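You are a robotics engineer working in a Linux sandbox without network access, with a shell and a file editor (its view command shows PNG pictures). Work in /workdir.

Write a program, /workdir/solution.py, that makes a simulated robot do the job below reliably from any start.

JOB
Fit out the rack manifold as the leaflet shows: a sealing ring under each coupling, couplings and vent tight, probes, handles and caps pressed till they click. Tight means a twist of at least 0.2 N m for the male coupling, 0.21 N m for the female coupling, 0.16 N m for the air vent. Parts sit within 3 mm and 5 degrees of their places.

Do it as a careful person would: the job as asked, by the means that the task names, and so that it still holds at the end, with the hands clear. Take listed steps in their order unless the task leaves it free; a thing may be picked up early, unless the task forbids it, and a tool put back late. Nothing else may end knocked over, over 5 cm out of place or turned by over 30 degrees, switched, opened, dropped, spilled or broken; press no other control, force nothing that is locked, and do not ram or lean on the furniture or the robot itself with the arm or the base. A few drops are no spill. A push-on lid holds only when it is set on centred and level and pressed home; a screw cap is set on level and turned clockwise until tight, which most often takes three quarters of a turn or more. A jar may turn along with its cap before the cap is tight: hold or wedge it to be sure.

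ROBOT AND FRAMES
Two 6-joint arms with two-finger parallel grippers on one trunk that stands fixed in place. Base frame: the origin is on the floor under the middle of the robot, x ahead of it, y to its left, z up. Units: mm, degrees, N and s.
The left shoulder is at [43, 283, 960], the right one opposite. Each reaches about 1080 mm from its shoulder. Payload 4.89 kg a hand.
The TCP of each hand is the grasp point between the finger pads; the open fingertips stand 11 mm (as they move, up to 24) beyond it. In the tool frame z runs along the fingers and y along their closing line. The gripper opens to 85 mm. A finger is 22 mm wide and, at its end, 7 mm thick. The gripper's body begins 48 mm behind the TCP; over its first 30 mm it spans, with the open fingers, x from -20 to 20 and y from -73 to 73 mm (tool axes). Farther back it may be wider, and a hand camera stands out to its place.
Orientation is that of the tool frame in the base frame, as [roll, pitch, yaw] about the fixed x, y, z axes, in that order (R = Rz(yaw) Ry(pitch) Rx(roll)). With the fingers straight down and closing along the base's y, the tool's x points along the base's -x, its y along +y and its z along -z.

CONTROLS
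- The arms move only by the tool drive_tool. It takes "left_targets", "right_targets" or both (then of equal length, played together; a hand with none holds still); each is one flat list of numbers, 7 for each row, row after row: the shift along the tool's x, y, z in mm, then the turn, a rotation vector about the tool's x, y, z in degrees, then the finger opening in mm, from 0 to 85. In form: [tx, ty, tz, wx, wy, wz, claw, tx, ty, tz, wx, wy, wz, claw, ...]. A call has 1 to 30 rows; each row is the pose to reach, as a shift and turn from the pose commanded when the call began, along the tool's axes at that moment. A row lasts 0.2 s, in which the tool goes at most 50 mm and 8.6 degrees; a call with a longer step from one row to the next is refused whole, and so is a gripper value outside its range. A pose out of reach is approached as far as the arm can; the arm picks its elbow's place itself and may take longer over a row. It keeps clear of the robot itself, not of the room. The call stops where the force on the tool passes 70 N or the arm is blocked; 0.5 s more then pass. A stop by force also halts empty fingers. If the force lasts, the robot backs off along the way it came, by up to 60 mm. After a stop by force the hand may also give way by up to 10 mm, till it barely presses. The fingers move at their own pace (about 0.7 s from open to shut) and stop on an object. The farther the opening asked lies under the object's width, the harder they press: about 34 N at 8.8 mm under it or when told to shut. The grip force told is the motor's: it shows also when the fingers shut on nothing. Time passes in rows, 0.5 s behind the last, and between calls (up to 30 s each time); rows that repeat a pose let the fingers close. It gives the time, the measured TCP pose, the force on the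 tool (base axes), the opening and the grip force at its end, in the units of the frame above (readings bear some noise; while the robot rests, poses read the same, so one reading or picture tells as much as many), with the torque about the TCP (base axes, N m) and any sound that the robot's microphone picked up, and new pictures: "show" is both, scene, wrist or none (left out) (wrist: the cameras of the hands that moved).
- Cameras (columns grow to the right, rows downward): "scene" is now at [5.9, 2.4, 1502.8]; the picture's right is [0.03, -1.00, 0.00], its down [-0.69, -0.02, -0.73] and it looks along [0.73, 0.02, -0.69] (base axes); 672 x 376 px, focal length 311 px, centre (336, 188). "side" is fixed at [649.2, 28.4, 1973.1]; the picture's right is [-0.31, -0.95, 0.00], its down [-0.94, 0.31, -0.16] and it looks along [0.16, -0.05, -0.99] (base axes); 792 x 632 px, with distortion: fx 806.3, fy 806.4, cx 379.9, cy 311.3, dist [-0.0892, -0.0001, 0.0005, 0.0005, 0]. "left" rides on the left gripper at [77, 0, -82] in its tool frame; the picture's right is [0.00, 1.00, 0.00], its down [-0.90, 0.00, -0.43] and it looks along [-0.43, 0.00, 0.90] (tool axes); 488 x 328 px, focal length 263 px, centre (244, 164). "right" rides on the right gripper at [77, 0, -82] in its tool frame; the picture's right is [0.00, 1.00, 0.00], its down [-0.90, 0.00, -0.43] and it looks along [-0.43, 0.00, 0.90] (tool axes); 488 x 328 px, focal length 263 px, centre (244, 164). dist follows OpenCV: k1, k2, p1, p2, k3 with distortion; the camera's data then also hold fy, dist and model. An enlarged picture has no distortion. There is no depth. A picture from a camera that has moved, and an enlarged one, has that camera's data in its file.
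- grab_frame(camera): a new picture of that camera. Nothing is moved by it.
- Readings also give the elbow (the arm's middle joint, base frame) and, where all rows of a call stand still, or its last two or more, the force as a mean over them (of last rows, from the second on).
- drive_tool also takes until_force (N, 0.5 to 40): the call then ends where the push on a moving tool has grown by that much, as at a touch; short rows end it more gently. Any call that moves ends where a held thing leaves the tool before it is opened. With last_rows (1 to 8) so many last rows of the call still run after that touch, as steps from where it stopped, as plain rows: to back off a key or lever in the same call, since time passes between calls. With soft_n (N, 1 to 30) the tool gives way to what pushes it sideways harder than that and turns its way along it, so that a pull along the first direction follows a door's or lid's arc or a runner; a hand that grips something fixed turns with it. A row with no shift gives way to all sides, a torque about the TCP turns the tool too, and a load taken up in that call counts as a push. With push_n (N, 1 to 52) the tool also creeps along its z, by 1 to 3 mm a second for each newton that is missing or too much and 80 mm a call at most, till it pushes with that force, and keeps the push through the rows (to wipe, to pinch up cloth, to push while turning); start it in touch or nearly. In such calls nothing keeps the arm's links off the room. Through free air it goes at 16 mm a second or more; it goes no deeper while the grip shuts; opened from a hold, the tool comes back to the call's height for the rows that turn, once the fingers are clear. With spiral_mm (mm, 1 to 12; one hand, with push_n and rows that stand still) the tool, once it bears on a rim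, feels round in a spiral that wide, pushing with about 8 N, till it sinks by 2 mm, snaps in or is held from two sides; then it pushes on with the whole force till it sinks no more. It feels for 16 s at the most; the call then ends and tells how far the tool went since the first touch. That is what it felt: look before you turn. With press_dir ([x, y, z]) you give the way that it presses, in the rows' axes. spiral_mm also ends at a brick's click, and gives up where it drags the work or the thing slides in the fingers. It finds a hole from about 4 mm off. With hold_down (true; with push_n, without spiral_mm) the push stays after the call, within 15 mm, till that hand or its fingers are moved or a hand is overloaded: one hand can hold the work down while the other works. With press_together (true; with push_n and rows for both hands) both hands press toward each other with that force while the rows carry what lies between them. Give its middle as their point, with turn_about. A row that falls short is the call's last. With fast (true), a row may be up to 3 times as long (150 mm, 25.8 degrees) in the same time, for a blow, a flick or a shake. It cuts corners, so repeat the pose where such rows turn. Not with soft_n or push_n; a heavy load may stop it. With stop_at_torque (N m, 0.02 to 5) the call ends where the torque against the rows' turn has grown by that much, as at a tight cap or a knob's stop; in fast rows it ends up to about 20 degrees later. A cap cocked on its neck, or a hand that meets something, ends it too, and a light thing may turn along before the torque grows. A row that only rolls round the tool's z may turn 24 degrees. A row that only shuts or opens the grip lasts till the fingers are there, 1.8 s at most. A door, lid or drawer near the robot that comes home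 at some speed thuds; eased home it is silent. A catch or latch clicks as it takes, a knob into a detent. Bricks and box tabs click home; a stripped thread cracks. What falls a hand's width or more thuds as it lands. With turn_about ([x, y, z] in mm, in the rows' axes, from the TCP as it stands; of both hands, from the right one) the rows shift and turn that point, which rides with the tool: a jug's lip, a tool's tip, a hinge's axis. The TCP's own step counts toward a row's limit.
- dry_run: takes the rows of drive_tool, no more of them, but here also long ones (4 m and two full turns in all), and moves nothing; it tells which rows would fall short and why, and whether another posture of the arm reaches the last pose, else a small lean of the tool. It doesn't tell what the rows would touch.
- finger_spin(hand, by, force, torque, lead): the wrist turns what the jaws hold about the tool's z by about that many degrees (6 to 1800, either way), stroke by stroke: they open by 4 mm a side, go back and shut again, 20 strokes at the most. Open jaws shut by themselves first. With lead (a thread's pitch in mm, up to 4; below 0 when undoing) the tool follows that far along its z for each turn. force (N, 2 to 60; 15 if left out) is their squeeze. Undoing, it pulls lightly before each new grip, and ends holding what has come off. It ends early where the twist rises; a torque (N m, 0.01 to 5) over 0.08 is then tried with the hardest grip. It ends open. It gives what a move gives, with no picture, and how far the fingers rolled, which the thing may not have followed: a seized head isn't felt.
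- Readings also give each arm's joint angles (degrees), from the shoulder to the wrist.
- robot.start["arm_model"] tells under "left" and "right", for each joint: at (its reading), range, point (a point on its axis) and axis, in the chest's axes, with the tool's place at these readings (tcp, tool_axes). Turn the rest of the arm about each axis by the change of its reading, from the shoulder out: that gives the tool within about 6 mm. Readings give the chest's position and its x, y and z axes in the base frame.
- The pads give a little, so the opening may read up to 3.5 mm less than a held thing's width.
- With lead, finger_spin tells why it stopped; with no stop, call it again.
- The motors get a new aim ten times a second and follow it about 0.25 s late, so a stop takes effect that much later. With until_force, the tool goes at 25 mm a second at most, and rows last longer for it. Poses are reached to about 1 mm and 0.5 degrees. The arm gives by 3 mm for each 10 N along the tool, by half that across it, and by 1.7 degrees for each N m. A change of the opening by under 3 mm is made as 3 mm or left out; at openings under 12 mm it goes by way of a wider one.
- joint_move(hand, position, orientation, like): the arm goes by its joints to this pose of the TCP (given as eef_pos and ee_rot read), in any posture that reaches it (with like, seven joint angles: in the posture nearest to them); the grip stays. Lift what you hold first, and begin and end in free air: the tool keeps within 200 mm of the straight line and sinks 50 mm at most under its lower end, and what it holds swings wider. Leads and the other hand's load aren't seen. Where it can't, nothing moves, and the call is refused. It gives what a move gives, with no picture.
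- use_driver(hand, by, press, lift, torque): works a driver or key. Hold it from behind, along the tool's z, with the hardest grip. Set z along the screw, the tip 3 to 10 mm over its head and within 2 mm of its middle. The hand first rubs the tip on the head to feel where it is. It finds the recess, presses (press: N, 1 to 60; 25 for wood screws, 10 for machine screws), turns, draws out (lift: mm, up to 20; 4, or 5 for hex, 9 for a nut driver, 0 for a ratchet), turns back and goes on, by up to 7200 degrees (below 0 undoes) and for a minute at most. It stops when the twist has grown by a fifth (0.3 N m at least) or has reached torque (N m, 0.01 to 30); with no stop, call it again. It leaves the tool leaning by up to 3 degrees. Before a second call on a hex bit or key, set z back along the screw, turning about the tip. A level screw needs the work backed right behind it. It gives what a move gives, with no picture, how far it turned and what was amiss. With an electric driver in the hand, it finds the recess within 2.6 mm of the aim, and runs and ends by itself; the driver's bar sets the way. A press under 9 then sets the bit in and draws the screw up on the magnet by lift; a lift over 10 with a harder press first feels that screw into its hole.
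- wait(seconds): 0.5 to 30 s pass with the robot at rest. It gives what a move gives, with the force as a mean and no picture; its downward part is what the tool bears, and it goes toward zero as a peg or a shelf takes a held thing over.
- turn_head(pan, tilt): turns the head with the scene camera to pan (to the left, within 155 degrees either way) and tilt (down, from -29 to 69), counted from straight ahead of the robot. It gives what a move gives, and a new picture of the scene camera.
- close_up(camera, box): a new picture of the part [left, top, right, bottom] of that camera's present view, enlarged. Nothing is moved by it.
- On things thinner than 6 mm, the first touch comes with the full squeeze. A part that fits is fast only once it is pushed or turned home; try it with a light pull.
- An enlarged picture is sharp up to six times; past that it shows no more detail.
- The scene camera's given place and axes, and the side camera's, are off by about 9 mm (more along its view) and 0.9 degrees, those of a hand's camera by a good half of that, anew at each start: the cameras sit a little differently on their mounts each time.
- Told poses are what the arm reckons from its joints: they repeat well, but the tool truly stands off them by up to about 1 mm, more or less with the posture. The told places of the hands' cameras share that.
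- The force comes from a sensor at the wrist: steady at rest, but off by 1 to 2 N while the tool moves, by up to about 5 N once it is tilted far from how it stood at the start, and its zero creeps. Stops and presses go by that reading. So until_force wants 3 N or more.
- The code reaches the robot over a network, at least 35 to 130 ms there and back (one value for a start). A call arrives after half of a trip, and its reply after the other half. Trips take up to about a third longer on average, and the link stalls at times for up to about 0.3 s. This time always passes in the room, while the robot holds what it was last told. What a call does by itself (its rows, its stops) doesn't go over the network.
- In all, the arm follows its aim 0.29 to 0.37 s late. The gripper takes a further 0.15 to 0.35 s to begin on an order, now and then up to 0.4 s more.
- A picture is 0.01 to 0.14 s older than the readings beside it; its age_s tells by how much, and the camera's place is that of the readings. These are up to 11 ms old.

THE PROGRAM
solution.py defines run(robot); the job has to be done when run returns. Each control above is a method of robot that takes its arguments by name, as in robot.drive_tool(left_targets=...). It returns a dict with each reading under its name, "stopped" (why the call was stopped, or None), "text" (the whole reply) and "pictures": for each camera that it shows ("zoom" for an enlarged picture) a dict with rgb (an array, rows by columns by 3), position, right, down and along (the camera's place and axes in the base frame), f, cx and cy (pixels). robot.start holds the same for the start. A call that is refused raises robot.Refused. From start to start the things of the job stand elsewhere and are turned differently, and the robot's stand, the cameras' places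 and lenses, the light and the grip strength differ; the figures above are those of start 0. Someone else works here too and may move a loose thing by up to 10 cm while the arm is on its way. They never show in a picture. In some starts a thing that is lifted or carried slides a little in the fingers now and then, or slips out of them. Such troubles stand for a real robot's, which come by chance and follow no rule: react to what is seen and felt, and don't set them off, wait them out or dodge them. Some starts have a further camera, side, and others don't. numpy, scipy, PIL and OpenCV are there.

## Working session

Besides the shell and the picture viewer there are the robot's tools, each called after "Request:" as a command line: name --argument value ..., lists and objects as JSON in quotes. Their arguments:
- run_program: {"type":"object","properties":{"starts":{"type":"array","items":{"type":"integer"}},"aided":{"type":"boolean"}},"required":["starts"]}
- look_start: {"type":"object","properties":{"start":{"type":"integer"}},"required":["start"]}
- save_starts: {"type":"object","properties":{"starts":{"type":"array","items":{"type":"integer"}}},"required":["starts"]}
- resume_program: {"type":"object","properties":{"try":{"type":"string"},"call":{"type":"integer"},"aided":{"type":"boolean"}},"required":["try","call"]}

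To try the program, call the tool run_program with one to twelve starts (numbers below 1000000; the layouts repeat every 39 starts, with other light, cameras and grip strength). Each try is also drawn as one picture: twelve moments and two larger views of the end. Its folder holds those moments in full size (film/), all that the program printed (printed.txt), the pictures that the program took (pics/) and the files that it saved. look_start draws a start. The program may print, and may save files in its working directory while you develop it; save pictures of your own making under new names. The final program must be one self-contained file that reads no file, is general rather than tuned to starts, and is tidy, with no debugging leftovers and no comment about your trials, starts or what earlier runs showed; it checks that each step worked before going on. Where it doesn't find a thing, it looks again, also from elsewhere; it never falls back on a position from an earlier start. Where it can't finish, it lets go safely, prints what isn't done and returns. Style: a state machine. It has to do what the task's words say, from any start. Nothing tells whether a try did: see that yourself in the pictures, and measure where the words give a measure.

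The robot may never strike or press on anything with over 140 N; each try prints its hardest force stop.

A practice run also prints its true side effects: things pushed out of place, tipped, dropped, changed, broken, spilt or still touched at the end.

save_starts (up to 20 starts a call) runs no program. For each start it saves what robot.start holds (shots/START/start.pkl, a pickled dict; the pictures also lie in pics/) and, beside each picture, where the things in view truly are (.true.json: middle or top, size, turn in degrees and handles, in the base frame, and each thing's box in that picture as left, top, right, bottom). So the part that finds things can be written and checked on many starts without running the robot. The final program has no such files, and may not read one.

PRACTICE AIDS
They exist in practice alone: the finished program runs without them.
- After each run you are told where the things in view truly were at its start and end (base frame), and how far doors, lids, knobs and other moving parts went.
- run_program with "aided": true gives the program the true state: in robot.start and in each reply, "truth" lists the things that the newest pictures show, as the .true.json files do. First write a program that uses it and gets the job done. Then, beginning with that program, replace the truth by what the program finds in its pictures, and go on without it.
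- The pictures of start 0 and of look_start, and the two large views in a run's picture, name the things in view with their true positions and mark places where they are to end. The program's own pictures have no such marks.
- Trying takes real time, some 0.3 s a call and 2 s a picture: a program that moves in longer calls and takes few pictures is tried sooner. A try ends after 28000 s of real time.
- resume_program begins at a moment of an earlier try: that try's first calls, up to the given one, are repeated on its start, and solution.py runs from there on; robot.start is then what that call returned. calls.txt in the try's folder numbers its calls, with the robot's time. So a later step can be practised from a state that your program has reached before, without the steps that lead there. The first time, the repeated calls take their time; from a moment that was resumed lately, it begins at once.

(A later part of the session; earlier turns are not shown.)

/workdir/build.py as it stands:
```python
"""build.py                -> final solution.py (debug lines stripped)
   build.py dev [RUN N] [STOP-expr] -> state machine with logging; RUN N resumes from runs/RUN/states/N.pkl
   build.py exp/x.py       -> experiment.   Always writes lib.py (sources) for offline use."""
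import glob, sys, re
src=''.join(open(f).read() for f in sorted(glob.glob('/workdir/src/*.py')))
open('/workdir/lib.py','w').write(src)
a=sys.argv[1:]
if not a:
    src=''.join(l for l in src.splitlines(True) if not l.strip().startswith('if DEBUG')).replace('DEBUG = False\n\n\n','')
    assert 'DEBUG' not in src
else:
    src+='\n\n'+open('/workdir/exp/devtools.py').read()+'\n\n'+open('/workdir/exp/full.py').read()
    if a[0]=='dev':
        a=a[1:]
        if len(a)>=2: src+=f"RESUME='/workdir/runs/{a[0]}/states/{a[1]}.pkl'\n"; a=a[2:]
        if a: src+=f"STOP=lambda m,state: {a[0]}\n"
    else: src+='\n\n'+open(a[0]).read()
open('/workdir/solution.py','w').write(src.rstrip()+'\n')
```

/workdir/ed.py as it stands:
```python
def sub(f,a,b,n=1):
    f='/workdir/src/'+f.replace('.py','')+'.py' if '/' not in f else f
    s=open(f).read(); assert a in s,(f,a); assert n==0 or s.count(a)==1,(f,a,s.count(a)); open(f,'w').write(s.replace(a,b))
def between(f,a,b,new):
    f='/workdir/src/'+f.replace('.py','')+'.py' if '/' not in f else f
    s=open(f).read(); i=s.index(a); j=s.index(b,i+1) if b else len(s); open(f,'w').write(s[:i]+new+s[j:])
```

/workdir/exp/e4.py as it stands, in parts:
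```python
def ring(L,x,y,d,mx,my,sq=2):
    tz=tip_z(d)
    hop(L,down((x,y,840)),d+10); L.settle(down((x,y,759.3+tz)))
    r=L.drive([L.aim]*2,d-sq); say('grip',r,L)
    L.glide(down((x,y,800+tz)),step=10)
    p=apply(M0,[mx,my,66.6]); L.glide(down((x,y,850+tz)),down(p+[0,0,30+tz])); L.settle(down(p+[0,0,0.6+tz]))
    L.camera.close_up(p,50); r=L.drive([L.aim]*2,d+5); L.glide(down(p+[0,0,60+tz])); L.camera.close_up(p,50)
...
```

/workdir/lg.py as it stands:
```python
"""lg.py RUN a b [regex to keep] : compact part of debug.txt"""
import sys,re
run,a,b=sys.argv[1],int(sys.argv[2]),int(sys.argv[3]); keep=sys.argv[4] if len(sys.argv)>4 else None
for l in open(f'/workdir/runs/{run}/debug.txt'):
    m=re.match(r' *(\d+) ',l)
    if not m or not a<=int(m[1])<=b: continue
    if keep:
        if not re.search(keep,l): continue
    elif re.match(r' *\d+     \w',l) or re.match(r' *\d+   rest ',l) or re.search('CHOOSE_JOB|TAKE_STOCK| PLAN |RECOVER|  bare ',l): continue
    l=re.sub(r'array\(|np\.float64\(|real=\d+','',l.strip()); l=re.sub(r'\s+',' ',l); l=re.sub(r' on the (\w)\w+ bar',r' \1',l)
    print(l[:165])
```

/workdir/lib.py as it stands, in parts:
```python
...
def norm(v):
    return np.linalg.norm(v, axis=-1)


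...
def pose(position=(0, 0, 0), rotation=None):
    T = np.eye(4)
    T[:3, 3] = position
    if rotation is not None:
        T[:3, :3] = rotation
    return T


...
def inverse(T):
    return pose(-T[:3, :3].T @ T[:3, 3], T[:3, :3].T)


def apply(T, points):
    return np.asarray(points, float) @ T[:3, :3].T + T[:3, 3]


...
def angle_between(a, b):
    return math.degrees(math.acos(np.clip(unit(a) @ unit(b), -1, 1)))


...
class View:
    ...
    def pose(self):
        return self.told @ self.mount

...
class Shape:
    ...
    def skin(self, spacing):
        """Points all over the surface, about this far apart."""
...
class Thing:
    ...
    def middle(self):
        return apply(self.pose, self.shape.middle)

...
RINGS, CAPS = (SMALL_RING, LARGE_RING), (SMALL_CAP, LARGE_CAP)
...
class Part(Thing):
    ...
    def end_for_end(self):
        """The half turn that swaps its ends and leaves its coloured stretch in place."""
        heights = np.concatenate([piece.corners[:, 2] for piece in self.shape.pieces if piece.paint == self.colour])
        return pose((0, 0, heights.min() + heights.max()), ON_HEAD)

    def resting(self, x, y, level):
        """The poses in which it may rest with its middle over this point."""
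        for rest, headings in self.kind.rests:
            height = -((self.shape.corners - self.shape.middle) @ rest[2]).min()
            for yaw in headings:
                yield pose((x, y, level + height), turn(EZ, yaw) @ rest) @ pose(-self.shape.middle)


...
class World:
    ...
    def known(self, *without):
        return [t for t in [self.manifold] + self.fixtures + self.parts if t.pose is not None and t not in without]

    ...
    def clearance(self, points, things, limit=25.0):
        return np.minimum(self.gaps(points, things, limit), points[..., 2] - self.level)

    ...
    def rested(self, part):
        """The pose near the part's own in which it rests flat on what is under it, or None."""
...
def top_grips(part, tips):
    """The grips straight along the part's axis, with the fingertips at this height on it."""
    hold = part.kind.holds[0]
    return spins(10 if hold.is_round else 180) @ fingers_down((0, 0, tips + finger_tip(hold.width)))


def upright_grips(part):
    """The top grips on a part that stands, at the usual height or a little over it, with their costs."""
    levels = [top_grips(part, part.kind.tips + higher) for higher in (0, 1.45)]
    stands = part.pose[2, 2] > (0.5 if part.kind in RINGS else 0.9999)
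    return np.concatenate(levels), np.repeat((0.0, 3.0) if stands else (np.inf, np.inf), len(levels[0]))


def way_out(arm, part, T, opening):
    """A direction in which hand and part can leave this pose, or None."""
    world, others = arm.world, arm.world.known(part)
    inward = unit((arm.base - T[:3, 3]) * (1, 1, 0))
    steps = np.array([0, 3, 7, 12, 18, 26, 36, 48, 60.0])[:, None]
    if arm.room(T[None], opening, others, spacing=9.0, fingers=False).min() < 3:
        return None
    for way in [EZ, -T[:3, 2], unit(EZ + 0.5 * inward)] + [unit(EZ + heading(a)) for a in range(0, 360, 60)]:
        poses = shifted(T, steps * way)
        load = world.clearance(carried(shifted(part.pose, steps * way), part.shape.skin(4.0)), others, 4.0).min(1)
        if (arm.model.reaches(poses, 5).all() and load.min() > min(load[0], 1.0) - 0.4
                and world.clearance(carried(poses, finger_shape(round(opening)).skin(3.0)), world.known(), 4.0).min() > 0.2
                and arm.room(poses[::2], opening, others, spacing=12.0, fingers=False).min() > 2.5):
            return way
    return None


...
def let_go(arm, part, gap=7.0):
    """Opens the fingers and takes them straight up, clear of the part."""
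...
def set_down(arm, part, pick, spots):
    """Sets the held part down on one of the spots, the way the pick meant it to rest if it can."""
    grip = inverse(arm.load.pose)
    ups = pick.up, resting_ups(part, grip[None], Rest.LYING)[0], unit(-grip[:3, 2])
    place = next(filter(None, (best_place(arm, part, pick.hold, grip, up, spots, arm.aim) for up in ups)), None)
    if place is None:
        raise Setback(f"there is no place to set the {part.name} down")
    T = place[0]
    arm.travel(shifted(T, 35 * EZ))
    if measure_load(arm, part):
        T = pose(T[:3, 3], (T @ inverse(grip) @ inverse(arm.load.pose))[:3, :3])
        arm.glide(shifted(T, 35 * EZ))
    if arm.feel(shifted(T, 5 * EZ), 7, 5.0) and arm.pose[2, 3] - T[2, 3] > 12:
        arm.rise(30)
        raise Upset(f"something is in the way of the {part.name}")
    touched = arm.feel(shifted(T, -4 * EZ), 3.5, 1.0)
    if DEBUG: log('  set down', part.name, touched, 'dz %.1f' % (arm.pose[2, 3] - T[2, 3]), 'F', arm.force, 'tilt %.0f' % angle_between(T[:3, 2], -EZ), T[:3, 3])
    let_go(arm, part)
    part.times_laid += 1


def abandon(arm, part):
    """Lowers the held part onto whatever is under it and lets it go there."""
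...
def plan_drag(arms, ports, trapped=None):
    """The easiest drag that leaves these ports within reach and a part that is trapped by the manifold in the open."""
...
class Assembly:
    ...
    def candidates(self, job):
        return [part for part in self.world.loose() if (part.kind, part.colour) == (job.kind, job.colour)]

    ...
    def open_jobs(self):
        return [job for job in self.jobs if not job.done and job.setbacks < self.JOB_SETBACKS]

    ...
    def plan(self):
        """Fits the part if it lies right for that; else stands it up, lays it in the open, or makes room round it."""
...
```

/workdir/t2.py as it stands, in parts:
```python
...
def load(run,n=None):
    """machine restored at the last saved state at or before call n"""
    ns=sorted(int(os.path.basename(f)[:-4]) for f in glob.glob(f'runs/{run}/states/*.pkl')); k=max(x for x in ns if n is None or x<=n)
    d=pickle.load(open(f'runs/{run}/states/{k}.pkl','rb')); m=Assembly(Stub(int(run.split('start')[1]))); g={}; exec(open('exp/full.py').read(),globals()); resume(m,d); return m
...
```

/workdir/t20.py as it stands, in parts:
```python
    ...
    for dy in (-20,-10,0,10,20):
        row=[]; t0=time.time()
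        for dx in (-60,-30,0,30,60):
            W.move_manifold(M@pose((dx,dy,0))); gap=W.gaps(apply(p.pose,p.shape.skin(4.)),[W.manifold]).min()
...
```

```bash
cd /workdir && cat src/g_world.py
```

```text
# ---------------------------------------------------------------------------
# What is known of the table and the things on it
# ---------------------------------------------------------------------------

DEBUG = False


class World:
    AREA = np.array([(400.0, -720.0), (1160.0, 720.0)])
    MISTAKEN_FOR = {"red": ("red",), "blue": ("blue",), "brass": ("brass", "orange", "tan"),
                    "orange": ("orange", "brass", "tan", "red"), "green": ("green", "brass"),
                    "white": ("white", "steel", "tan", "print", "hand")}

    def __init__(self):
        self.level = 740.0
        self.manifold = Thing("manifold", manifold_shape())
        self.fixtures, self.reserved = [], []
        self.table = ConvexHull(list(itertools.product(*self.AREA.T))).equations
        self.parts = make_parts()

    def known(self, *without):
        return [t for t in [self.manifold] + self.fixtures + self.parts if t.pose is not None and t not in without]

    def loose(self):
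        return [part for part in self.parts if part.seat is None]

    def place(self, port):
        return apply(self.manifold.pose, port.top)

    def move_manifold(self, T):
        self.manifold.pose = T
        for part in self.parts:
            if part.seat is not None:
                part.pose = T @ part.seat

    def gaps(self, points, things, limit=25.0):
        """The distance of each point from these things, up to the limit."""
        flat = np.reshape(points, (-1, 3))
        gaps = np.full(len(flat), limit)
        low, high = flat.min(0), flat.max(0)
        for thing in things:
            if norm(thing.middle - thing.middle.clip(low, high)) < thing.shape.radius + limit:
                local = apply(inverse(thing.pose), flat)
                near = ((local > thing.shape.low - limit) & (local < thing.shape.high + limit)).all(1)
                gaps[near] = np.minimum(gaps[near], thing.shape.gaps(local[near]).min(-1))
        return gaps.reshape(np.shape(points)[:-1])

    def clearance(self, points, things, limit=25.0):
        return np.minimum(self.gaps(points, things, limit), points[..., 2] - self.level)

    def on_table(self, points, margin):
        return (points[..., :2] @ self.table[:, :2].T + self.table[:, 2] < -margin).all(-1)

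    def sights(self, views, point, *without):
        """The views that show this point best, one for each eye, each with its hidden pixels."""
        def worth(view):
            centred = 1 - (abs(view.project(point) / view.size * 2 - 1) ** 4).max()
            return view.scale(point) * centred
        best = {tuple(np.round(v.eye / 20)): v for v in sorted((v for v in views if v.shows(point, 2)), key=worth)}
        return [(view, hidden_from(view, point, self.known(*without))) for view in sorted(best.values(), key=worth)[::-1][:3]]

    def settle(self, part, start, sights, thorough=False):
        """The part's best pose near this one, how good it is and how much of it is in sight."""
        lean = 2 if part.kind in RINGS else 18 if len(sights) > 1 else 6
        slack = (8, 8, 6 if len(sights) > 1 else 2, lean, lean, 25)
        pivot = pose(apply(start, part.shape.middle))
        tilts = [(0, 0)] + [(a, b) for a in (-22, 0, 22) for b in (-22, 0, 22) if thorough and (a or b)]
        results = []
        for a, b in tilts:
            T = pivot @ twist([0, 0, 2 * bool(a or b), a, b, 0]) @ inverse(pivot) @ start
            T = refine(part.shape, T, sights, slack)
            quality, seen = judge(part.shape, T, sights)
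            sunk = -self.clearance(apply(T, part.shape.skin(5.0)), [self.manifold] + self.fixtures, 3.0).min()
            results.append((T, quality - 0.05 * max(sunk - 2.5, 0) - 0.01 * bool(a or b), seen))
        return max(results, key=lambda r: r[1])

    def rested(self, part):
        """The pose near the part's own in which it rests flat on what is under it, or None."""
        up = part.pose[2, :3]
        ups = [EZ, -EZ] + ([EY, -EY] if part.kind is HANDLE else [] if part.kind in (MALE, FEMALE) else [unit(up * (1, 1, 0))])
        level = part.pose[:3, :3] @ max(ups, key=lambda way: way @ up)
        lean = angle_between(level, EZ)
        T = pose(part.middle, turn(np.cross(level, EZ), lean) @ part.pose[:3, :3]) @ pose(-part.shape.middle)
        points = apply(T, part.shape.corners)
        sole = points[points[:, 2] < points[:, 2].min() + 0.3]
        sole = (sole + sole.mean(0)) / 2
        drop = self.clearance(sole, [self.manifold] + self.fixtures, 6.0).min()
        return shifted(T, -drop * EZ) if lean < (25 if part.kind in RINGS else 14) and abs(drop) < 5 else None

    def centre_post(self, ring):
        """Shifts the tray so that the post which bears this ring stands right under it."""
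        for tray in (fixture for fixture in self.fixtures if fixture.name == "tray"):
            for post in tray.shape.pieces[1:]:
                off = ring.middle - apply(tray.pose, post.middle + post.half[2] * EZ)
                if norm(off[:2]) < 6.5 and -1 < off[2] < 7:
                    tray.pose = shifted(tray.pose, off * (1, 1, 0))

    def tidy(self, part, views):
        """Turns a measured pose the way the part's ends show, and lays it flat where the pictures allow that."""
        sights = self.sights(views, part.middle, part)
        if part.kind in RINGS:
            self.centre_post(part)
        elif part.kind is PROBE and sights:
            T, quality, _ = self.settle(part, part.pose @ part.end_for_end(), sights)
            as_it_is, other_way = stand_out(part.shape, (part.pose, T), sights)
            if DEBUG: log('  ends', part.name, '%.2f %.2f' % (as_it_is, other_way), 'q %.2f %.2f' % (part.quality, quality))
            if quality > part.quality - 0.15 and other_way > as_it_is:
                part.pose, part.quality = T, quality
        T = self.rested(part)
        if T is not None:
            afloat, T = (refine(part.shape, T, sights, slack, (2, 1.5, 1)) for slack in (LEVEL, FLAT))
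            alone = self.gaps(apply(T, part.shape.skin(4.0)) + 3 * EZ, self.known(part)).min() > 2.5
            quality = judge(part.shape, afloat, sights)[0]
            if DEBUG: log('  rest', part.name, apply(T, part.shape.middle) - part.middle, 'lean %.1f' % angle_between(T[2, :3], part.pose[2, :3]), 'q %.2f -> %.2f' % (part.quality, quality), alone)
            if quality > part.quality - (0.25 if alone else 0.07):
                part.pose, part.quality = T, quality
        if part.kind in CAPS and sights and is_reversed(part, sights):
            part.pose = part.pose @ part.end_for_end()

    def displaced(self, view):
        """The fixed things in whose place this view shows bare table."""
        hand = cover(view, [apply(t.pose, piece.corners) for t in view.gripper for piece in t.shape.pieces], 4)
        bare = (view.contrasts["table"] > 0.5) & (view.colours[..., 1] > 0.55) & ~hand
        for thing in [self.manifold] + [fixture for fixture in self.fixtures if fixture.name != "leaflet"]:
            tops = [piece for piece in thing.shape.pieces if piece.half[0] > 50 and piece.half[1] > 15]
            points = np.vstack([piece.middle + (piece.half - (8, 8, 0)) * (level_shifts(1, 0.2) + EZ) for piece in tops])
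            share = lookup(bare, view.project(apply(thing.pose, points))).mean()
            if DEBUG and share > 0.01: log('  bare', thing.name, '%.2f' % share)
            if share > (0.25 if thing is self.manifold else 0.15):
                yield thing

    def confirm(self, views):
        """Measures the loose parts that two of these views should show; those that have gone become unknown."""
        for part in self.loose():
            sights = self.sights(views, part.middle, part) if part.pose is not None else []
            sights = [sight for sight in sights if judge(part.shape, part.pose, [sight])[1] > 0.6]
            if sights:
                T, quality, _ = self.settle(part, part.pose, sights)
                if quality < max(0.4, part.quality - 0.2):
                    if DEBUG: log('  gone', part.name, part.middle, 'q %.2f was %.2f' % (quality, part.quality))
                    part.lose(part.middle)
                elif len(sights) > 1:
                    part.pose, part.quality = T, quality
                    yield part

    def strays(self, view, colour):
        """The patches of a colour that no known thing accounts for, as (size in mm2, place, pixels)."""
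        lumps = [apply(t.pose, p.corners) for t in self.known() + view.gripper for p in t.shape.pieces
                 if p.paint in self.MISTAKEN_FOR[colour]]
        scale = view.scale(view.on_level(view.size / 2, self.level))
        mask = (view.contrasts[colour] > 0.6) & ~cover(view, lumps, 2 + 3 * scale)
        count, labels, stats, centres = cv2.connectedComponentsWithStats(mask.astype(np.uint8))
        found, tall = [], [fixture for fixture in self.fixtures if fixture.name != "tray"]
        for k in range(1, count):
            point = view.on_level(centres[k], self.level + 14)
            size = stats[k, cv2.CC_STAT_AREA] / view.scale(point) ** 2
            if 60 < size < 4000 and self.on_table(point, 0) and self.gaps(point, tall) > -2:
                found.append((size, point, np.argwhere(labels == k)[:, ::-1].astype(np.float32)))
        return found

    def levels_under(self, view, pixel):
        """The heights on which a part at this pixel may rest, from the lowest up."""
        heights = np.arange(self.level + 80, self.level, -1.0)
        points = np.array([view.on_level(pixel, z + 4) - 4 * EZ for z in heights])
        inside = self.gaps(points, [self.manifold] + self.fixtures) < 0.5
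        top = heights[inside.argmax()] if inside.any() else self.level
        return sorted({self.level, top} | ({self.level + 10, self.level + 20} if 5 < top - self.level < 25 else set()))

    def identify(self, views, view, pixels, parts):
        """The part and pose that best explain a patch, as (quality, part, pose)."""
        levels = self.levels_under(view, pixels.mean(0))
        centre = view.on_level(pixels.mean(0), levels[-1] + 6)
        outline = cv2.convexHull(pixels)
        reach = np.ptp(pixels, axis=0).max() / view.scale(centre) / 2 + 3
        shifts = level_shifts(reach, 2.2)
        margin = -2.5 * view.scale(centre)
        shifts = shifts[[cv2.pointPolygonTest(outline, tuple(p), True) > margin for p in view.project(centre + shifts)]]
        sights, results = self.sights(views, centre), []
        for part in parts if sights else []:
            starts = []
            for level in levels:
                for T in part.resting(0, 0, level):
                    middle = view.on_level(pixels.mean(0), apply(T, part.shape.middle)[2])
                    starts.append(shifted(T, middle * (1, 1, 0)))
            fits = [self.settle(part, start, sights) for score, start in search(part.shape, starts, shifts, sights[:2], 3)
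                    if score > 0.12]
            if fits:
                if part.kind not in RINGS:
                    fits.append(self.settle(part, max(fits, key=lambda fit: fit[1])[0] @ part.end_for_end(), sights))
                T, quality, seen = max(fits, key=lambda fit: fit[1])
                if 0.25 < quality < 0.7:
                    T, quality, seen = self.settle(part, T, sights, True)
                explained = (lookup(draw(part.shape, T, view, 9)[0], pixels) > 0).mean()
                results.append((quality * min(seen / 0.6, 1), explained, part, T))
        if DEBUG: log('  identify', centre, [(p.name, round(q, 2), round(e, 2)) for q, e, p, T in results])
        quality, _, part, T = max(results, key=lambda r: r[0] * (0.3 + r[1]), default=(0.0, 0.0, None, None))
        return quality, part, T

    def take_stock(self, views):
        """Brings the loose parts up to date with these close views."""
        settled = list(self.confirm(views))
        for colour in self.MISTAKEN_FOR:
            tried = []
            while open_parts := [p for p in self.loose() if p.colour == colour and p not in settled]:
                patches = [(size, point, view, pixels) for view in views for size, point, pixels in self.strays(view, colour)
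                           if all(norm(point - p) > 14 for p in tried) and view.shows(point, 20 * view.scale(point))
                           and len(self.sights(views, point)) > 1]
                if not patches:
                    break
                _, point, view, pixels = max(patches, key=lambda patch: patch[0])
                open_parts.sort(key=lambda p: 0.0 if p.pose is None else norm(p.middle - point), reverse=True)
                quality, part, T = self.identify(views, view, pixels, list({p.kind: p for p in open_parts}.values()))
                if part is not None and quality > (0.4 if part.pose is None else 0.55):
                    part.pose, part.quality = T, quality
                    settled.append(part)
                else:
                    tried.append(point)
        for part in settled:
            self.tidy(part, views)


def is_reversed(cap, sights):
    """Whether the end of the cap that shows best is open where it should be closed, or the other way round."""
    ends = [(side * cap.pose[:3, 2] @ unit(view.eye - cap.middle), side, view, hidden)
            for view, hidden in sights for side in (-1, 1)]
    facing, side, view, hidden = max(ends, key=lambda end: end[0])
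    height, bore = cap.shape.high[2] * (side > 0), BORES[cap.kind]
    shades = []
    for radii in (bore * np.array([0.45, 0.65, 0.85]), [(bore + cap.shape.high[0]) / 2]):
        pixels = view.project(apply(cap.pose, np.vstack([circle(radius, height) for radius in radii])))
        shades.append(sample(view.colours.max(2), pixels)[~lookup(hidden, pixels, True)])
    if facing < 0.3 or min(map(len, shades)) < 20:
        return False
    ratio = np.percentile(shades[0], 15) / np.percentile(shades[1], 40)
    if DEBUG: log('  cap end', cap.name, 'side', side, 'facing %.2f ratio %.2f' % (facing, ratio))
    return (ratio < 0.92) == (side > 0)
```

```bash
cd /workdir && nproc && ls runs/035_start84/states | sort -n | awk -F. '$1>440 && $1<485' | tr '\n' ' ' && cat > t31.py <<'E'
"""t31.py RUN CALL KINDNAME N: drop a part at random near the manifold (quasi-static), then see what plan() does"""
from t2 import *
import copy
run,call,name,N=sys.argv[1],int(sys.argv[2]),sys.argv[3],int(sys.argv[4])
from scipy.spatial.transform import Rotation as Ro
rng=np.random.default_rng(1)
def drop(W,part):
    others=W.known(part); skin=part.shape.skin(2.5)-part.shape.middle
    def gap(p,R): return W.clearance(skin@R.T+p,others,6.0).min()
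    def lower(p,R):
        p=p.copy()
        for _ in range(60):
            g=gap(p,R)
            if 0<=g<0.08: return p
            p[2]-=g-0.04 if g>0 else g-0.3
            if g<-3: return None
        return p if g>=0 else None
    p=apply(W.manifold.pose,np.array([rng.uniform(-150,160),rng.uniform(-75,75),170])); R=Ro.random(random_state=rng).as_matrix()
    p=lower(p,R)
    if p is None: return None
    fails=0
    for i in range(900):
        s=rng.choice([0.4,1,2.5]); dp=np.r_[rng.normal(0,s*0.7,2),0]; w=rng.normal(0,s*2.2,3)
        R2=Ro.from_rotvec(np.radians(w)).as_matrix()@R; q=lower(p+dp,R2)
        if q is not None and q[2]<p[2]-0.03*norm(dp)-0.004*norm(w): p,R,fails=q,R2,0
        else:
            fails+=1
            if fails>110: break
    return pose(p,R)@pose(-part.shape.middle)
res=collections.Counter()
for i in range(N):
    m=load(run,call); W=m.world; Mi=inverse(W.manifold.pose); m.use=lambda a:a
    job=next(j for j in m.jobs if j.kind.name==name and not j.done); m.job=job
    m.part=part=m.candidates(job)[0]; part.failed_closings=[]; part.times_laid=0
    T=drop(W,part)
    if T is None: continue
    part.pose=T; T2=W.rested(part)
    if T2 is not None and angle_between(T2[2,:3],T[2,:3])<5: part.pose=T2
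    m.clear_away=lambda parts:None
    try: out=m.plan().name
    except Setback as s: out='NOWAY'
    if out=='SHIFT_MANIFOLD':
        try: plan_drag(m.arms,[j.port for j in m.open_jobs()],part)
        except Setback: out='NODRAG'
    res[out]+=1
    if out[:2]=='NO' or (out[0]=='S' and part.middle[2]>765): print(name,out,apply(Mi,part.middle).round(0),(Mi@part.pose)[:3,2].round(2),flush=True)
print(name,dict(res),flush=True)
E
python3 lg.py 035_start78 0 2000 "LOCATE" | awk '{k=$4" "$5" "$6; if(!(k in s)){s[k]=1; print}}' | cut -c1-70; python3 build.py dev 035_start84 460 "all(j.done for j in m.jobs[:4])"
```

```text
2
452.pkl 460.pkl 471.pkl 480.pkl 482.pkl 259 LOCATE right green small ring r t=329 
331 LOCATE left orange large ring r t=414 
398 LOCATE left red male coupling r t=500 
491 LOCATE left blue male coupling s t=716 
578 LOCATE right red female coupling r t=930 
637 LOCATE right blue female coupling s t=1086 
735 LOCATE right brass air vent r t=1310 
813 LOCATE right white probe r t=1503 
895 LOCATE right white probe s t=1637 
971 LOCATE left red handle r t=1753 
1065 LOCATE left blue handle s t=1881 
1148 LOCATE left red small cap r t=1997 
1227 LOCATE left blue small cap s t=2121 
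1275 LOCATE right red large cap r t=2193 
1322 LOCATE right blue large cap s t=2256 
```

Request:
resume_program --try "035_start84" --call 460

```text
start 84: the program ran to its end; ended at 779 s after 161 calls; force stops 0; side effects: none; picture: runs/036_start84/film.png
truly, at the start (base frame, mm): rack manifold middle [813.0, 44.0, 777.0], turned -22.0 degrees; small sealing ring middle [775.0, 312.0, 761.0], turned -96.0 degrees; large sealing ring middle [781.0, 366.0, 761.0], turned -96.0 degrees; small sealing ring middle [837.0, 305.0, 761.0], turned -96.0 degrees; large sealing ring middle [842.0, 360.0, 761.0], turned -96.0 degrees; male coupling middle [929.0, -142.0, 762.0], turned 125.0 degrees; small dust cap middle [874.0, -127.0, 750.0], turned 10.0 degrees; female coupling middle [824.0, -107.0, 755.0], turned 60.0 degrees; large dust cap middle [590.0, -249.0, 747.0], turned 99.0 degrees; temperature probe middle [783.0, 212.0, 749.0], turned -117.0 degrees; valve handle middle [829.0, 462.0, 747.0], turned 177.0 degrees; male coupling middle [789.0, -293.0, 762.0], turned -51.0 degrees; small dust cap middle [807.0, -359.0, 750.0], turned 84.0 degrees; female coupling middle [981.0, -307.0, 754.0], turned -21.0 degrees; large dust cap middle [700.0, -292.0, 747.0], turned -100.0 degrees; temperature probe middle [688.0, 314.0, 749.0], turned 71.0 degrees
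truly, at the end (base frame, mm): rack manifold middle [731.0, 98.0, 777.0], turned -22.0 degrees; small sealing ring middle [690.0, 69.0, 807.0], turned -124.0 degrees; large sealing ring middle [780.0, 123.0, 806.0], turned -73.0 degrees; small sealing ring middle [720.0, 147.0, 806.0], turned -127.0 degrees; large sealing ring middle [749.0, 46.0, 806.0], turned -86.0 degrees; male coupling middle [929.0, -142.0, 762.0], turned 125.0 degrees; small dust cap middle [874.0, -127.0, 750.0], turned 10.0 degrees; female coupling middle [824.0, -107.0, 755.0], turned 61.0 degrees; large dust cap middle [590.0, -249.0, 747.0], turned 99.0 degrees; temperature probe middle [783.0, 212.0, 749.0], turned -117.0 degrees; valve handle middle [829.0, 462.0, 747.0], turned 177.0 degrees; male coupling middle [789.0, -293.0, 762.0], turned -51.0 degrees; small dust cap middle [807.0, -359.0, 750.0], turned 84.0 degrees; female coupling middle [981.0, -307.0, 754.0], turned -21.0 degrees; large dust cap middle [700.0, -292.0, 747.0], turned -100.0 degrees; temperature probe middle [688.0, 314.0, 749.0], turned 71.0 degrees
left: ['red male coupling on the return bar', 'blue male coupling on the supply bar', 'red female coupling on the return bar'] setbacks 2
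```

```bash
cd /workdir && cat > mc.sh <<'E'
export OMP_NUM_THREADS=1 OPENBLAS_NUM_THREADS=1
( python3 t31.py 035_start78 259 "small ring" 60; python3 t31.py 035_start78 331 "large ring" 60; python3 t31.py 035_start78 491 "male coupling" 25; python3 t31.py 035_start78 637 "female coupling" 25; python3 t31.py 035_start78 735 "air vent" 25 ) > /tmp/mc1.txt 2>&1 &
( python3 t31.py 035_start78 895 "probe" 30; python3 t31.py 035_start78 1065 "handle" 30; python3 t31.py 035_start78 1227 "small cap" 30; python3 t31.py 035_start78 1322 "large cap" 30 ) > /tmp/mc2.txt 2>&1 &
wait
E
timeout 570 bash mc.sh; cat /tmp/mc1.txt /tmp/mc2.txt | cut -c1-150 | head -70
```

```text
small ring NOWAY [ 66. -29.  54.] [ 0.  0. -1.]
small ring NOWAY [ 72. -56.  54.] [-0. -0.  1.]
small ring NOWAY [-72. -51.  55.] [ 0.  0. -1.]
small ring NOWAY [  8. -41.  54.] [ 0.  0. -1.]
small ring {'SHIFT_MANIFOLD': 47, 'NOWAY': 4, 'FIT': 6, 'MOVE_PART': 3}
large ring NOWAY [-57.  51.  55.] [ 0.  0. -1.]
large ring NOWAY [-133.  -46.   54.] [ 0.09 -0.   -1.  ]
large ring NOWAY [-64. -47.  55.] [ 0.  0. -1.]
large ring NOWAY [-72.  44.  55.] [ 0.  0. -1.]
large ring {'SHIFT_MANIFOLD': 43, 'FIT': 13, 'NOWAY': 4}
male coupling SHIFT_MANIFOLD [-89.  -3.  29.] [ 0.88  0.46 -0.09]
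probe SHIFT_MANIFOLD [119.  -8.  26.] [0.97 0.23 0.  ]
probe {'SHIFT_MANIFOLD': 20, 'FIT': 3, 'MOVE_PART': 7}
handle SHIFT_MANIFOLD [128.  -3.  29.] [-0. -0.  1.]
handle SHIFT_MANIFOLD [117.  -9.  29.] [-0. -0.  1.]
handle {'SHIFT_MANIFOLD': 22, 'MOVE_PART': 8}
small cap NOWAY [64. 29. 63.] [-0.92  0.4   0.  ]
small cap NOWAY [ 8. 30. 63.] [-0.8 -0.6 -0. ]
small cap NOWAY [105.  52.  63.] [ 0.66 -0.75 -0.  ]
small cap {'SHIFT_MANIFOLD': 18, 'NOWAY': 3, 'MOVE_PART': 8, 'FIT': 1}
```

```bash
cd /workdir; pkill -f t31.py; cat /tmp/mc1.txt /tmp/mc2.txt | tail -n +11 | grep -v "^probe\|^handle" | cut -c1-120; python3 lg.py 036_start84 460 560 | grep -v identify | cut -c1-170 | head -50
```

```text
male coupling SHIFT_MANIFOLD [-89.  -3.  29.] [ 0.88  0.46 -0.09]
small cap NOWAY [64. 29. 63.] [-0.92  0.4   0.  ]
small cap NOWAY [ 8. 30. 63.] [-0.8 -0.6 -0. ]
small cap NOWAY [105.  52.  63.] [ 0.66 -0.75 -0.  ]
small cap {'SHIFT_MANIFOLD': 18, 'NOWAY': 3, 'MOVE_PART': 8, 'FIT': 1}
464 SPOT_MANIFOLD left t=562 
464 LOCATE left green small ring s t=562 
473 located green small ring ([741.05, 138.6 , 801.19]), [ 0.6 , -0.28, 0.75]), 0.72)
473 moves left False None None
473 moves right False None None
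473 moves left True None 3.0
473 MOVE_PART left t=566 
475 pre-grasp green small ring q 0.96 seen 0.72 moved 0.5 turn 1.5
480 grip green small ring width 24.1 of 24.4 force 16.4 tilt 1 cost 3.0 patch on pad [ 6. 0. -4.5] miss [-0.04 0.31 -0.05]
483 in hand green small ring q 0.35 near 0.92 far 0.92 shift 0.7 [-0.14 -0.02 -1.01] axis [-1.82 0.05 1.59]
485 in hand green small ring q 0.37 near 0.92 far 0.92 shift 0.7 [ 0.14 0.11 -1.34] axis [-1.82 0.24 1.6 ]
487 set down green small ring True dz -2.8 F [0.3 0.7 1.2] tilt 1 [546.25 -59.49 771.05]
490 LOCATE left green small ring s t=596 
498 located green small ring ([539.14, -58.8 , 744.28]), [0.56, 0.28, 0.78]), 0.43)
498 moves right False None None
498 moves left False None None
498 moves right True None 5.2
498 MOVE_PART right t=611 
503 pre-grasp green small ring q 0.22 seen 1.00 moved 1.7 turn 1.7
503 SETBACK MOVE_PART green small ring s | the green small ring is not where it was
503 LOCATE right green small ring s t=620 
509 gone green small ring [539.14 -58.8 744.28] q 0.36 was 0.43
509 located green small ring ([537.81, -59.85, 741.37]), [ 0., -0., 1.]), 0.91)
509 FIT right t=624 
511 place green small ring s [-1.01 -1.33 0. ] q 0.97
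513 pre-grasp green small ring q 0.94 seen 1.00 moved 0.2 turn 0.0
516 support drop 1.6 error 0.2
522 grip green small ring width 18.9 of 24.4 force 0.6 tilt 0 cost 5.8 patch on pad [ 0. 0. -0.95] miss [ 0.4 -0.05 0.85]
524 SETBACK FIT green small ring s | the fingers did not close on the green small ring
524 LOCATE right green small ring s t=646 
532 gone green small ring [537.65 -59.77 741.54] q 0.00 was 0.91
532 located green small ring ([509.32, 0.96, 741.37]), [ 0., -0., 1.]), 0.94)
532 FIT right t=651 
534 place green small ring s [ 0.05 -0.08 0. ] q 0.97
536 pre-grasp green small ring q 0.94 seen 1.00 moved 0.2 turn 0.0
539 support drop 1.6 error 0.1
544 grip green small ring width 24.4 of 24.4 force 20.3 tilt 0 cost 6.0 patch on pad [ 0. 0. -0.95] miss [ 0.18 -0.14 0.55]
547 in hand green small ring q 0.44 near 0.82 far 0.85 shift 0.9 [-0.19 -0.4 -1.03] axis [-0. 0. 0.]
549 in hand green small ring q 0.51 near 0.89 far 0.92 shift 1.0 [ 0.02 -0.42 -1.52] axis [0. 0. 0.]
554 lowered green small ring s [ 0.18 -0.42 -0.43]
557 CHECK_RING right t=687 
559 place green small ring s [0.7 0.11 0. ] q 0.47
559 ring [-0.45 0.02 0. ] q 0.43
559 LOCATE right orange large ring r t=689 
```

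```bash
cd /workdir && cat > e_tmp.py <<'E'
from ed import *
sub('l_handling',"""    let_go(arm, part)
    part.times_laid += 1
""","""    let_go(arm, part)
    part.times_laid += 1
    if part.kind in RINGS:
        part.pose = next(part.resting(*part.middle[:2], arm.world.level))
""")
E
python3 e_tmp.py; python3 build.py dev; python3 - <<'E'
s=open('t31.py').read()
s=s.replace("skin=part.shape.skin(2.5)-part.shape.middle","skin=part.shape.skin(2.5 if part.shape.radius<25 else 4.0)-part.shape.middle")
s=s.replace("    part.pose=T; T2","    if part.kind in RINGS and T[2,2]<0: T=T@part.end_for_end()\n    part.pose=T; T2")
s=s.replace("    try: out=m.plan().name","    t0=time.time()\n    try: out=m.plan().name")
s=s.replace("    res[out]+=1","    res[out]+=1\n    if time.time()-t0>20: print(' slow',name,out,round(time.time()-t0),flush=True)")
open('t31.py','w').write(s)
E
cat > mc.sh <<'E'
export OMP_NUM_THREADS=1 OPENBLAS_NUM_THREADS=1
( python3 t31.py 035_start78 491 "male coupling" 25; python3 t31.py 035_start78 735 "air vent" 25;  python3 t31.py 035_start78 259 "small ring" 60 ) > /tmp/mc1.txt 2>&1 &
( python3 t31.py 035_start78 1322 "large cap" 30; python3 t31.py 035_start78 637 "female coupling" 25; python3 t31.py 035_start78 331 "large ring" 60 ) > /tmp/mc2.txt 2>&1 &
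wait
E
nohup bash mc.sh >/dev/null 2>&1 &
sleep 560; cat /tmp/mc1.txt /tmp/mc2.txt | cut -c1-150 | head -40
```

```text
male coupling SHIFT_MANIFOLD [128.   1.  29.] [-0.94  0.33 -0.09]
male coupling SHIFT_MANIFOLD [-83.  -0.  29.] [-0.85  0.53 -0.08]
male coupling {'SHIFT_MANIFOLD': 14, 'MOVE_PART': 11}
 slow air vent SHIFT_MANIFOLD 28
 slow air vent SHIFT_MANIFOLD 24
 slow air vent SHIFT_MANIFOLD 26
air vent SHIFT_MANIFOLD [127.  -2.  33.] [-0.95 -0.31 -0.  ]
air vent {'SHIFT_MANIFOLD': 14, 'FIT': 2, 'MOVE_PART': 9}
small ring NOWAY [ 66. -29.  54.] [-0. -0.  1.]
small ring NOWAY [ 72. -56.  54.] [-0. -0.  1.]
large cap {'SHIFT_MANIFOLD': 15, 'MOVE_PART': 13, 'FIT': 2}
female coupling SHIFT_MANIFOLD [119.   1.  31.] [ 0.93  0.37 -0.  ]
female coupling {'SHIFT_MANIFOLD': 11, 'MOVE_PART': 14}
large ring {'SHIFT_MANIFOLD': 40, 'FIT': 20}
```

```bash
cd /workdir && cat src/m_mounting.py
```

```text
# ---------------------------------------------------------------------------
# Working on the manifold
# ---------------------------------------------------------------------------

ABSENT = -3.0


def spare_reach(arm, points):
    """How many mm farther the arm could reach with its fingers down at working height over these points."""
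    tools = shifted(fingers_down((0, 0, arm.world.level + 165)), np.asarray(points) * (1, 1, 0))
    return arm.model.solve(tools)[1]


@dataclass
class Drag:
    """The hand takes a bar at the grip, tips the manifold by the tilt, a motion in the base frame, and shifts it."""
    arm: Arm
    grip: np.ndarray
    tilt: np.ndarray
    shift: np.ndarray
    in_the_way: list


def bar_grips(arms):
    """The arms and poses in which one of the bars can be taken."""
    world = arms[0].world
    M = world.manifold.pose
    poses = [fingers_down(apply(M, (x, y, 24 + finger_tip(36))), side * M[:3, 1])
             for x in (-148, -66, 6, 63, 113) for y in BAR_Y.values() for side in (1, -1)]
    ways = [(arm, shifted(T, np.outer((0, 60), EZ))) for arm in arms for T in poses]
    return [(arm, way[0]) for arm, way in ways
            if arm.model.reaches(way, 10).all() and arm.room(way, 54, world.known(), spacing=6.0).min() > 3]


def tilts(manifold, grips):
    """The ways to tip the manifold over an edge of its footprint, as (rise of the other edge, motion, grips that bear it)."""
    corners, middle = apply(manifold.pose, FOOTPRINT), manifold.pose[:3, 3]
    for first, second, third, _ in (np.roll(corners, k, 0) for k in range(4)):
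        edge, inward = second - first, third - second
        bearing_grips = []
        for arm, T in grips:
            lever, weight_lever = (T[:3, 3] - first) @ unit(inward), (middle - first) @ unit(inward)
            if lever > weight_lever + 30:
                foot = middle + (middle - T[:3, 3]) * weight_lever / (lever - weight_lever)
                bearing_grips += [(arm, T)] * bool(-0.15 < (foot - first) @ edge / (edge @ edge) < 1.15)
        for rise in (30, 55, 75) if bearing_grips else ():
            R = turn(edge, math.degrees(math.asin(rise / norm(inward))))
            tilt = pose(first - R @ first, R)
            if apply(tilt @ manifold.pose, manifold.shape.corners)[:, 2].min() > first[2] - 0.5:
                yield rise, tilt, bearing_grips


def stages(T, tilt, shift):
    """The poses that this one passes while the manifold is tipped, shifted and let down."""
    tipping = np.array([blend(T, tilt @ T, share) for share in (0, 0.3, 0.6)])
    return np.concatenate([tipping, shifted(tilt @ T, np.outer(np.linspace(0, 1, 12), shift)), shifted(tipping, shift)])


def drag_grip(grips, tilt, shift):
    """The grip out of these that turns the manifold least in this motion, as (lever, arm, pose), or None."""
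    def lever(arm, T):
        return abs(np.cross(T[:3, 3] - arm.world.manifold.pose[:3, 3], unit(shift))[2])

    for arm, T in sorted(grips, key=lambda grip: lever(*grip) + 3 * grip[0].effort(grip[1])):
        way = np.concatenate([stages(T, tilt, shift)[[3, 9, 14, 15]], [shifted(T, shift + 60 * EZ)]])
        if arm.model.reaches(way, 10).all() and arm.room(way, 54, arm.world.fixtures).min() > 3:
            return lever(arm, T), arm, T
    return None


def plan_drag(arms, ports, trapped=None):
    """The easiest drag that leaves these ports within reach and a part that is trapped by the manifold in the open."""
    world = arms[0].world
    manifold, shifts, grips = world.manifold, level_shifts(180, 10.0), bar_grips(arms)
    places = np.array([world.place(port) for port in ports]) + shifts[:, None]
    spare = np.max([spare_reach(arm, places) for arm in arms], 0).min(1)
    costs = norm(shifts) + 8 * np.clip(28 - spare, 0, 40)
    skins = {thing: apply(thing.pose, thing.shape.skin(6.0 if isinstance(thing, Part) else 15.0))
             for thing in world.fixtures + world.loose() if thing.pose is not None}
    ways = [(0, np.eye(4), grips)]
    if trapped:
        room = world.gaps(skins[trapped] - shifts[:, None], [manifold], 60.0).min(1)
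        costs += np.where(room > 30, 3 * (60 - room), np.inf)
        ways += tilts(manifold, grips)
    else:
        costs[spare < 12] = np.inf
    tolls = {thing: 300 if thing is trapped else 60 if isinstance(thing, Part) else 1000 for thing in skins}
    needed = {thing: min(world.gaps(skin, [manifold]).min() - 0.5, 4.0) for thing, skin in skins.items()}
    options = [(costs[k] + 1.5 * rise, shifts[k], *way) for k in np.argsort(costs)[:250] for rise, *way in ways]
    best, bound = None, math.inf
    for cost, shift, tilt, usable in sorted(options, key=lambda option: option[0]):
        if cost >= bound:
            break
        relative, met = manifold.pose @ np.linalg.inv(stages(manifold.pose, tilt, shift)), []
        for thing in sorted(skins, key=tolls.get, reverse=True):
            if cost < bound and world.gaps(carried(relative, skins[thing]), [manifold], 5.0).min() < needed[thing]:
                cost, met = cost + tolls[thing], met + [thing]
        grip = drag_grip(usable, tilt, shift) if cost < bound else None
        if grip and cost + grip[0] / 2 < bound:
            in_the_way = [part for part in met if part in world.parts and part is not trapped]
            best, bound = Drag(*grip[1:], tilt, shift, in_the_way), cost + grip[0] / 2
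    if best is None:
        raise Setback("there is no way to shift the manifold")
    return best


def drag_manifold(drag):
    arm, T, is_tipped = drag.arm, drag.grip, not np.allclose(drag.tilt, np.eye(4))
    arm.travel(shifted(T, 60 * EZ), 54)
    if arm.feel(T, 7, 5.0):
        raise Upset("the fingers met something on their way to the bar")
    arm.set_claw(26)
    if is_tipped:
        arm.feel(shifted(drag.tilt @ T, 4 * EZ), 35, 4.0)
    start = arm.pose[:3, 3]
    arm.feel(shifted(arm.aim, drag.shift), 35, 4.0)
    moved = (arm.pose[:3, 3] - start) * (1, 1, 0)
    if is_tipped:
        arm.feel(shifted(T, moved), 35, 3.0)
    arm.world.move_manifold(shifted(arm.world.manifold.pose, moved))
    arm.set_claw(54)
    arm.rise(65)


def sight_place(arm, job, eyes):
    """Looks at the job's place; returns the view and how far off the place lies, or None if it doesn't show."""
    world, port = arm.world, job.port
    centre = world.place(port)
    if job.kind in CAPS or job.kind is HANDLE:
        carrier = job.needs.part if job.kind in CAPS else Thing("valve", VALVE, world.manifold.pose @ pose((port.x, port.y, 0)))
        view = arm.look(carrier.middle, 200, 70, eyes, [carrier])
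        sights = [(view, hidden_from(view, carrier.middle, world.known(carrier, world.manifold)))]
        T, quality = find_upright(carrier.shape, carrier.pose, sights, 8, (0, 20, 40) if job.kind in CAPS else (0,))
        at = centre + T[:3, 3] - carrier.pose[:3, 3]
    else:
        view = arm.look(centre, 190, 2 * port.rims[1][0] + 24, eyes, [job.part])
        others = world.known(world.manifold, job.part, job.needs and job.needs.part)
        at, quality = find_rims(view, centre, port.rims, 7, hidden_from(view, centre, others))
    if DEBUG: log('  place', job, at - centre, 'q %.2f' % quality)
    return view, (at - centre) * (1, 1, 0) if quality > 0.3 else None


def locate_place(arm, job):
    """Corrects the manifold's position by a look at the job's place; a large correction needs a second look."""
    world, eyes, offsets = arm.world, [], [np.zeros(3)]
    for _ in range(3):
        view, offset = sight_place(arm, job, eyes)
        eyes.append(view.eye)
        if offset is not None:
            if norm(offset) < 2.5 or any(norm(offset - other) < 1.5 for other in offsets):
                world.move_manifold(shifted(world.manifold.pose, offset))
                return view
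            offsets.append(offset)
    raise Upset(f"the place for the {job} is not where it was")


def find_ring(world, job, view):
    """The pose of a ring that lies in or on this job's port, and how far off its middle; None and infinity without one."""
    seat, rings = world.manifold.pose @ job.seat, [part for part in world.parts if part.kind is job.kind]
    sights = [(view, hidden_from(view, seat[:3, 3], world.known(world.manifold, *rings)))]
    T, quality = find_upright(rings[0].shape, seat, sights, 14)
    offset = norm((T - seat)[:2, 3])
    if DEBUG: log('  ring', (T - seat)[:3, 3], 'q %.2f' % quality)
    return (T, offset) if quality > (0.15 if offset < RING_PLAY else 0.3) else (None, math.inf)


def insert(arm, job, part):
    """Lowers the held part into its place, feeling for the opening if it meets the rim."""
    world, hold = arm.world, part.kind.holds[0]
    for _ in range(3):
        grip = inverse(arm.load.pose)
        fit = best_fit(arm, part, hold, grip, seats_of(world, job, hold, grip), arm.aim)
        if fit is None:
            raise Setback(f"there is no room to fit the {job}")
        T = fit[0]
        arm.travel(shifted(T, (job.depth + 16) * EZ))
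        if not measure_load(arm, part):
            break
    else:
        raise Setback(f"the {part.name} keeps sliding in the fingers")
    if job.kind in RINGS:
        arm.settle(shifted(T, 3 * EZ))
        arm.feel(shifted(arm.aim, -5 * EZ), 3, 1.0)
        if DEBUG: log('  lowered', job, (arm.pose - T)[:3, 3])
        return
    arm.settle(shifted(T, (job.depth + 6) * EZ))
    arm.feel(shifted(arm.aim, -(job.depth + 8) * EZ), 4, 1.0)
    stop = None
    for spiral in ({}, {"spiral_mm": 4}, {"spiral_mm": 6}, None):
        left = arm.pose[2, 3] - T[2, 3]
        if DEBUG: log('  lowered', job, 'left %.1f of %.1f' % (left, job.depth), (arm.pose - T)[:2, 3], 'F', arm.force, (stop or '')[30:60])
        if left < (2.5 if job.kind is PROBE and not arm.link.has_clicked else -4.0):
            break
        if left < (job.depth - 1.2 if stop else 0.68 * job.depth):
            dragged = (arm.pose - T)[:3, 3] * (1, 1, 0)
            world.move_manifold(shifted(world.manifold.pose, dragged * (norm(dragged) > 3 and not stop)))
            return
        if spiral is not None:
            stop = arm.push(10, 2 if spiral else 5, **spiral)
    arm.rise(job.depth + 15)
    raise Setback(f"the {job} does not go in")


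def grip_in_place(arm, job, proud):
    """Sets the open fingers round a part that stands in its port."""
    world, part, hold = arm.world, job.part, job.kind.holds[0]
    seats = shifted(world.manifold.pose @ job.seat, proud * EZ) @ spins(10)
    fit = best_fit(arm, part, hold, top_grips(part, job.kind.tips)[0], seats, arm.aim)
    if fit is None:
        raise Setback(f"there is no room to take hold of the {job}")
    arm.travel(shifted(fit[0], 45 * EZ), hold.width + 12)
    if arm.feel(fit[0], 7, 5.0):
        raise Setback(f"the fingers met something on their way to the {job}")


def screw_home(arm, job):
    """Turns the part between the fingers until the twist says that it is tight; a second try first undoes it a little."""
    if job.tries > 1:
        arm.act("finger_spin", by=-540, force=25, lead=-job.pitch)
    for _ in range(3):
        stop = arm.act("finger_spin", by=1800, force=25, torque=job.torque, lead=job.pitch)["stopped"]
        if DEBUG: log('  spin', stop, arm.link.readings.get('fingers rolled'), arm.link.readings.get('strokes'), 'z %.1f' % arm.pose[2, 3], 'open', arm.opening)
        if stop:
            break
    arm.set_claw(job.kind.holds[0].width + 14)
    arm.rise(40)
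    if "torque" not in (stop or ""):
        raise Setback(f"the {job} does not get tight")


def fingertips_at_home(arm, job):
    """The pose in which the closed fingertips rest on the job's part once it is home."""
    height = 20.0 if job.kind is HANDLE else job.part.shape.high[2]
    T = fingertips_on(arm, apply(arm.world.manifold.pose @ job.seat, height * EZ))
    if T is None:
        raise Setback(f"the fingertips do not reach the {job}")
    return T


def touch_top(arm, job):
    """Sets the closed fingertips on the part; returns how far it stands proud, which is under ABSENT if it isn't there."""
    T = fingertips_at_home(arm, job)
    arm.travel(shifted(T, (job.depth + 12) * EZ), 0)
    proud = touch_down(arm, T, job.depth + 4)
    if DEBUG: log('  top', job, 'proud %.1f' % proud)
    return proud


def press_home(arm, job):
    """Presses on with the fingertips, harder and harder, until the part clicks or they slip off it."""
    for force in (15, 25, 35, 45, 52) if job.kind is PROBE else (35, 45, 52):
        if arm.link.has_clicked or arm.press(force):
            return
```

```bash
cd /workdir && pkill -f t31.py; cat > e_tmp.py <<'E'
from ed import *
between('k_grips','def upright_grips(part):','def way_out(','''def upright_grips(part):
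    """The top grips on a part that stands, with their costs. They may be a little high, and off centre on a ring."""
    is_ring = part.kind in RINGS
    stands = part.pose[2, 2] > (0.5 if is_ring else 0.9999)
    ways = list(itertools.product((0, 1.45), (0, -3, 3, -6, 6) if is_ring else (0,)))
    grips = [top_grips(part, part.kind.tips + higher) @ pose((aside, 0, 0)) for higher, aside in ways]
    costs = [2 * higher + abs(aside) if stands else np.inf for higher, aside in ways]
    return np.concatenate(grips), np.repeat(costs, len(grips[0]))


''')
E
python3 e_tmp.py; python3 build.py dev; python3 - <<'E'
from t2 import *
for xy in ((66,-29),(72,-56),(68,-42),(8,-41),(110,-42),(-55,42),(-80,42),(113,45)):
    m=load('035_start78',259); W=m.world; m.use=lambda a:a; m.clear_away=lambda p:None
    m.job=job=m.jobs[0]; m.part=part=m.candidates(job)[0]; part.pose=W.manifold.pose@pose((*xy,53.0))
    t=time.time()
    try: out=m.plan().name
    except Setback: out='NOWAY'
    print(xy,out,out!='NOWAY' and (round(m.pick.cost,1),apply(inverse(m.pick.grip),m.pick.hold.middle).round(1)),round(time.time()-t,1))
m=load('035_start78',259); m.use=lambda a:a; m.job=job=m.jobs[0]; m.part=part=m.candidates(job)[0]; t=time.time(); print(m.plan().name,m.pick.cost,apply(inverse(m.pick.grip),m.pick.hold.middle).round(1),round(time.time()-t,1))
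E
```

```text
(66, -29) FIT (np.float64(6.8), array([ 0.,  0., 23.])) 0.3
(72, -56) FIT (np.float64(13.0), array([-6., -0., 23.])) 0.1
(68, -42) FIT (np.float64(5.4), array([ 0.,  0., 23.])) 0.2
(8, -41) FIT (np.float64(5.3), array([ 0.,  0., 23.])) 0.1
(110, -42) FIT (np.float64(5.4), array([ 0.,  0., 23.])) 0.2
(-55, 42) NOWAY False 0.9
(-80, 42) FIT (np.float64(11.3), array([-6.,  0., 23.])) 0.1
(113, 45) MOVE_PART (np.float64(5.2), array([ 0.,  0., 23.])) 0.2
FIT 0.440398339483404 [ 0.   0.  21.5] 0.6
```

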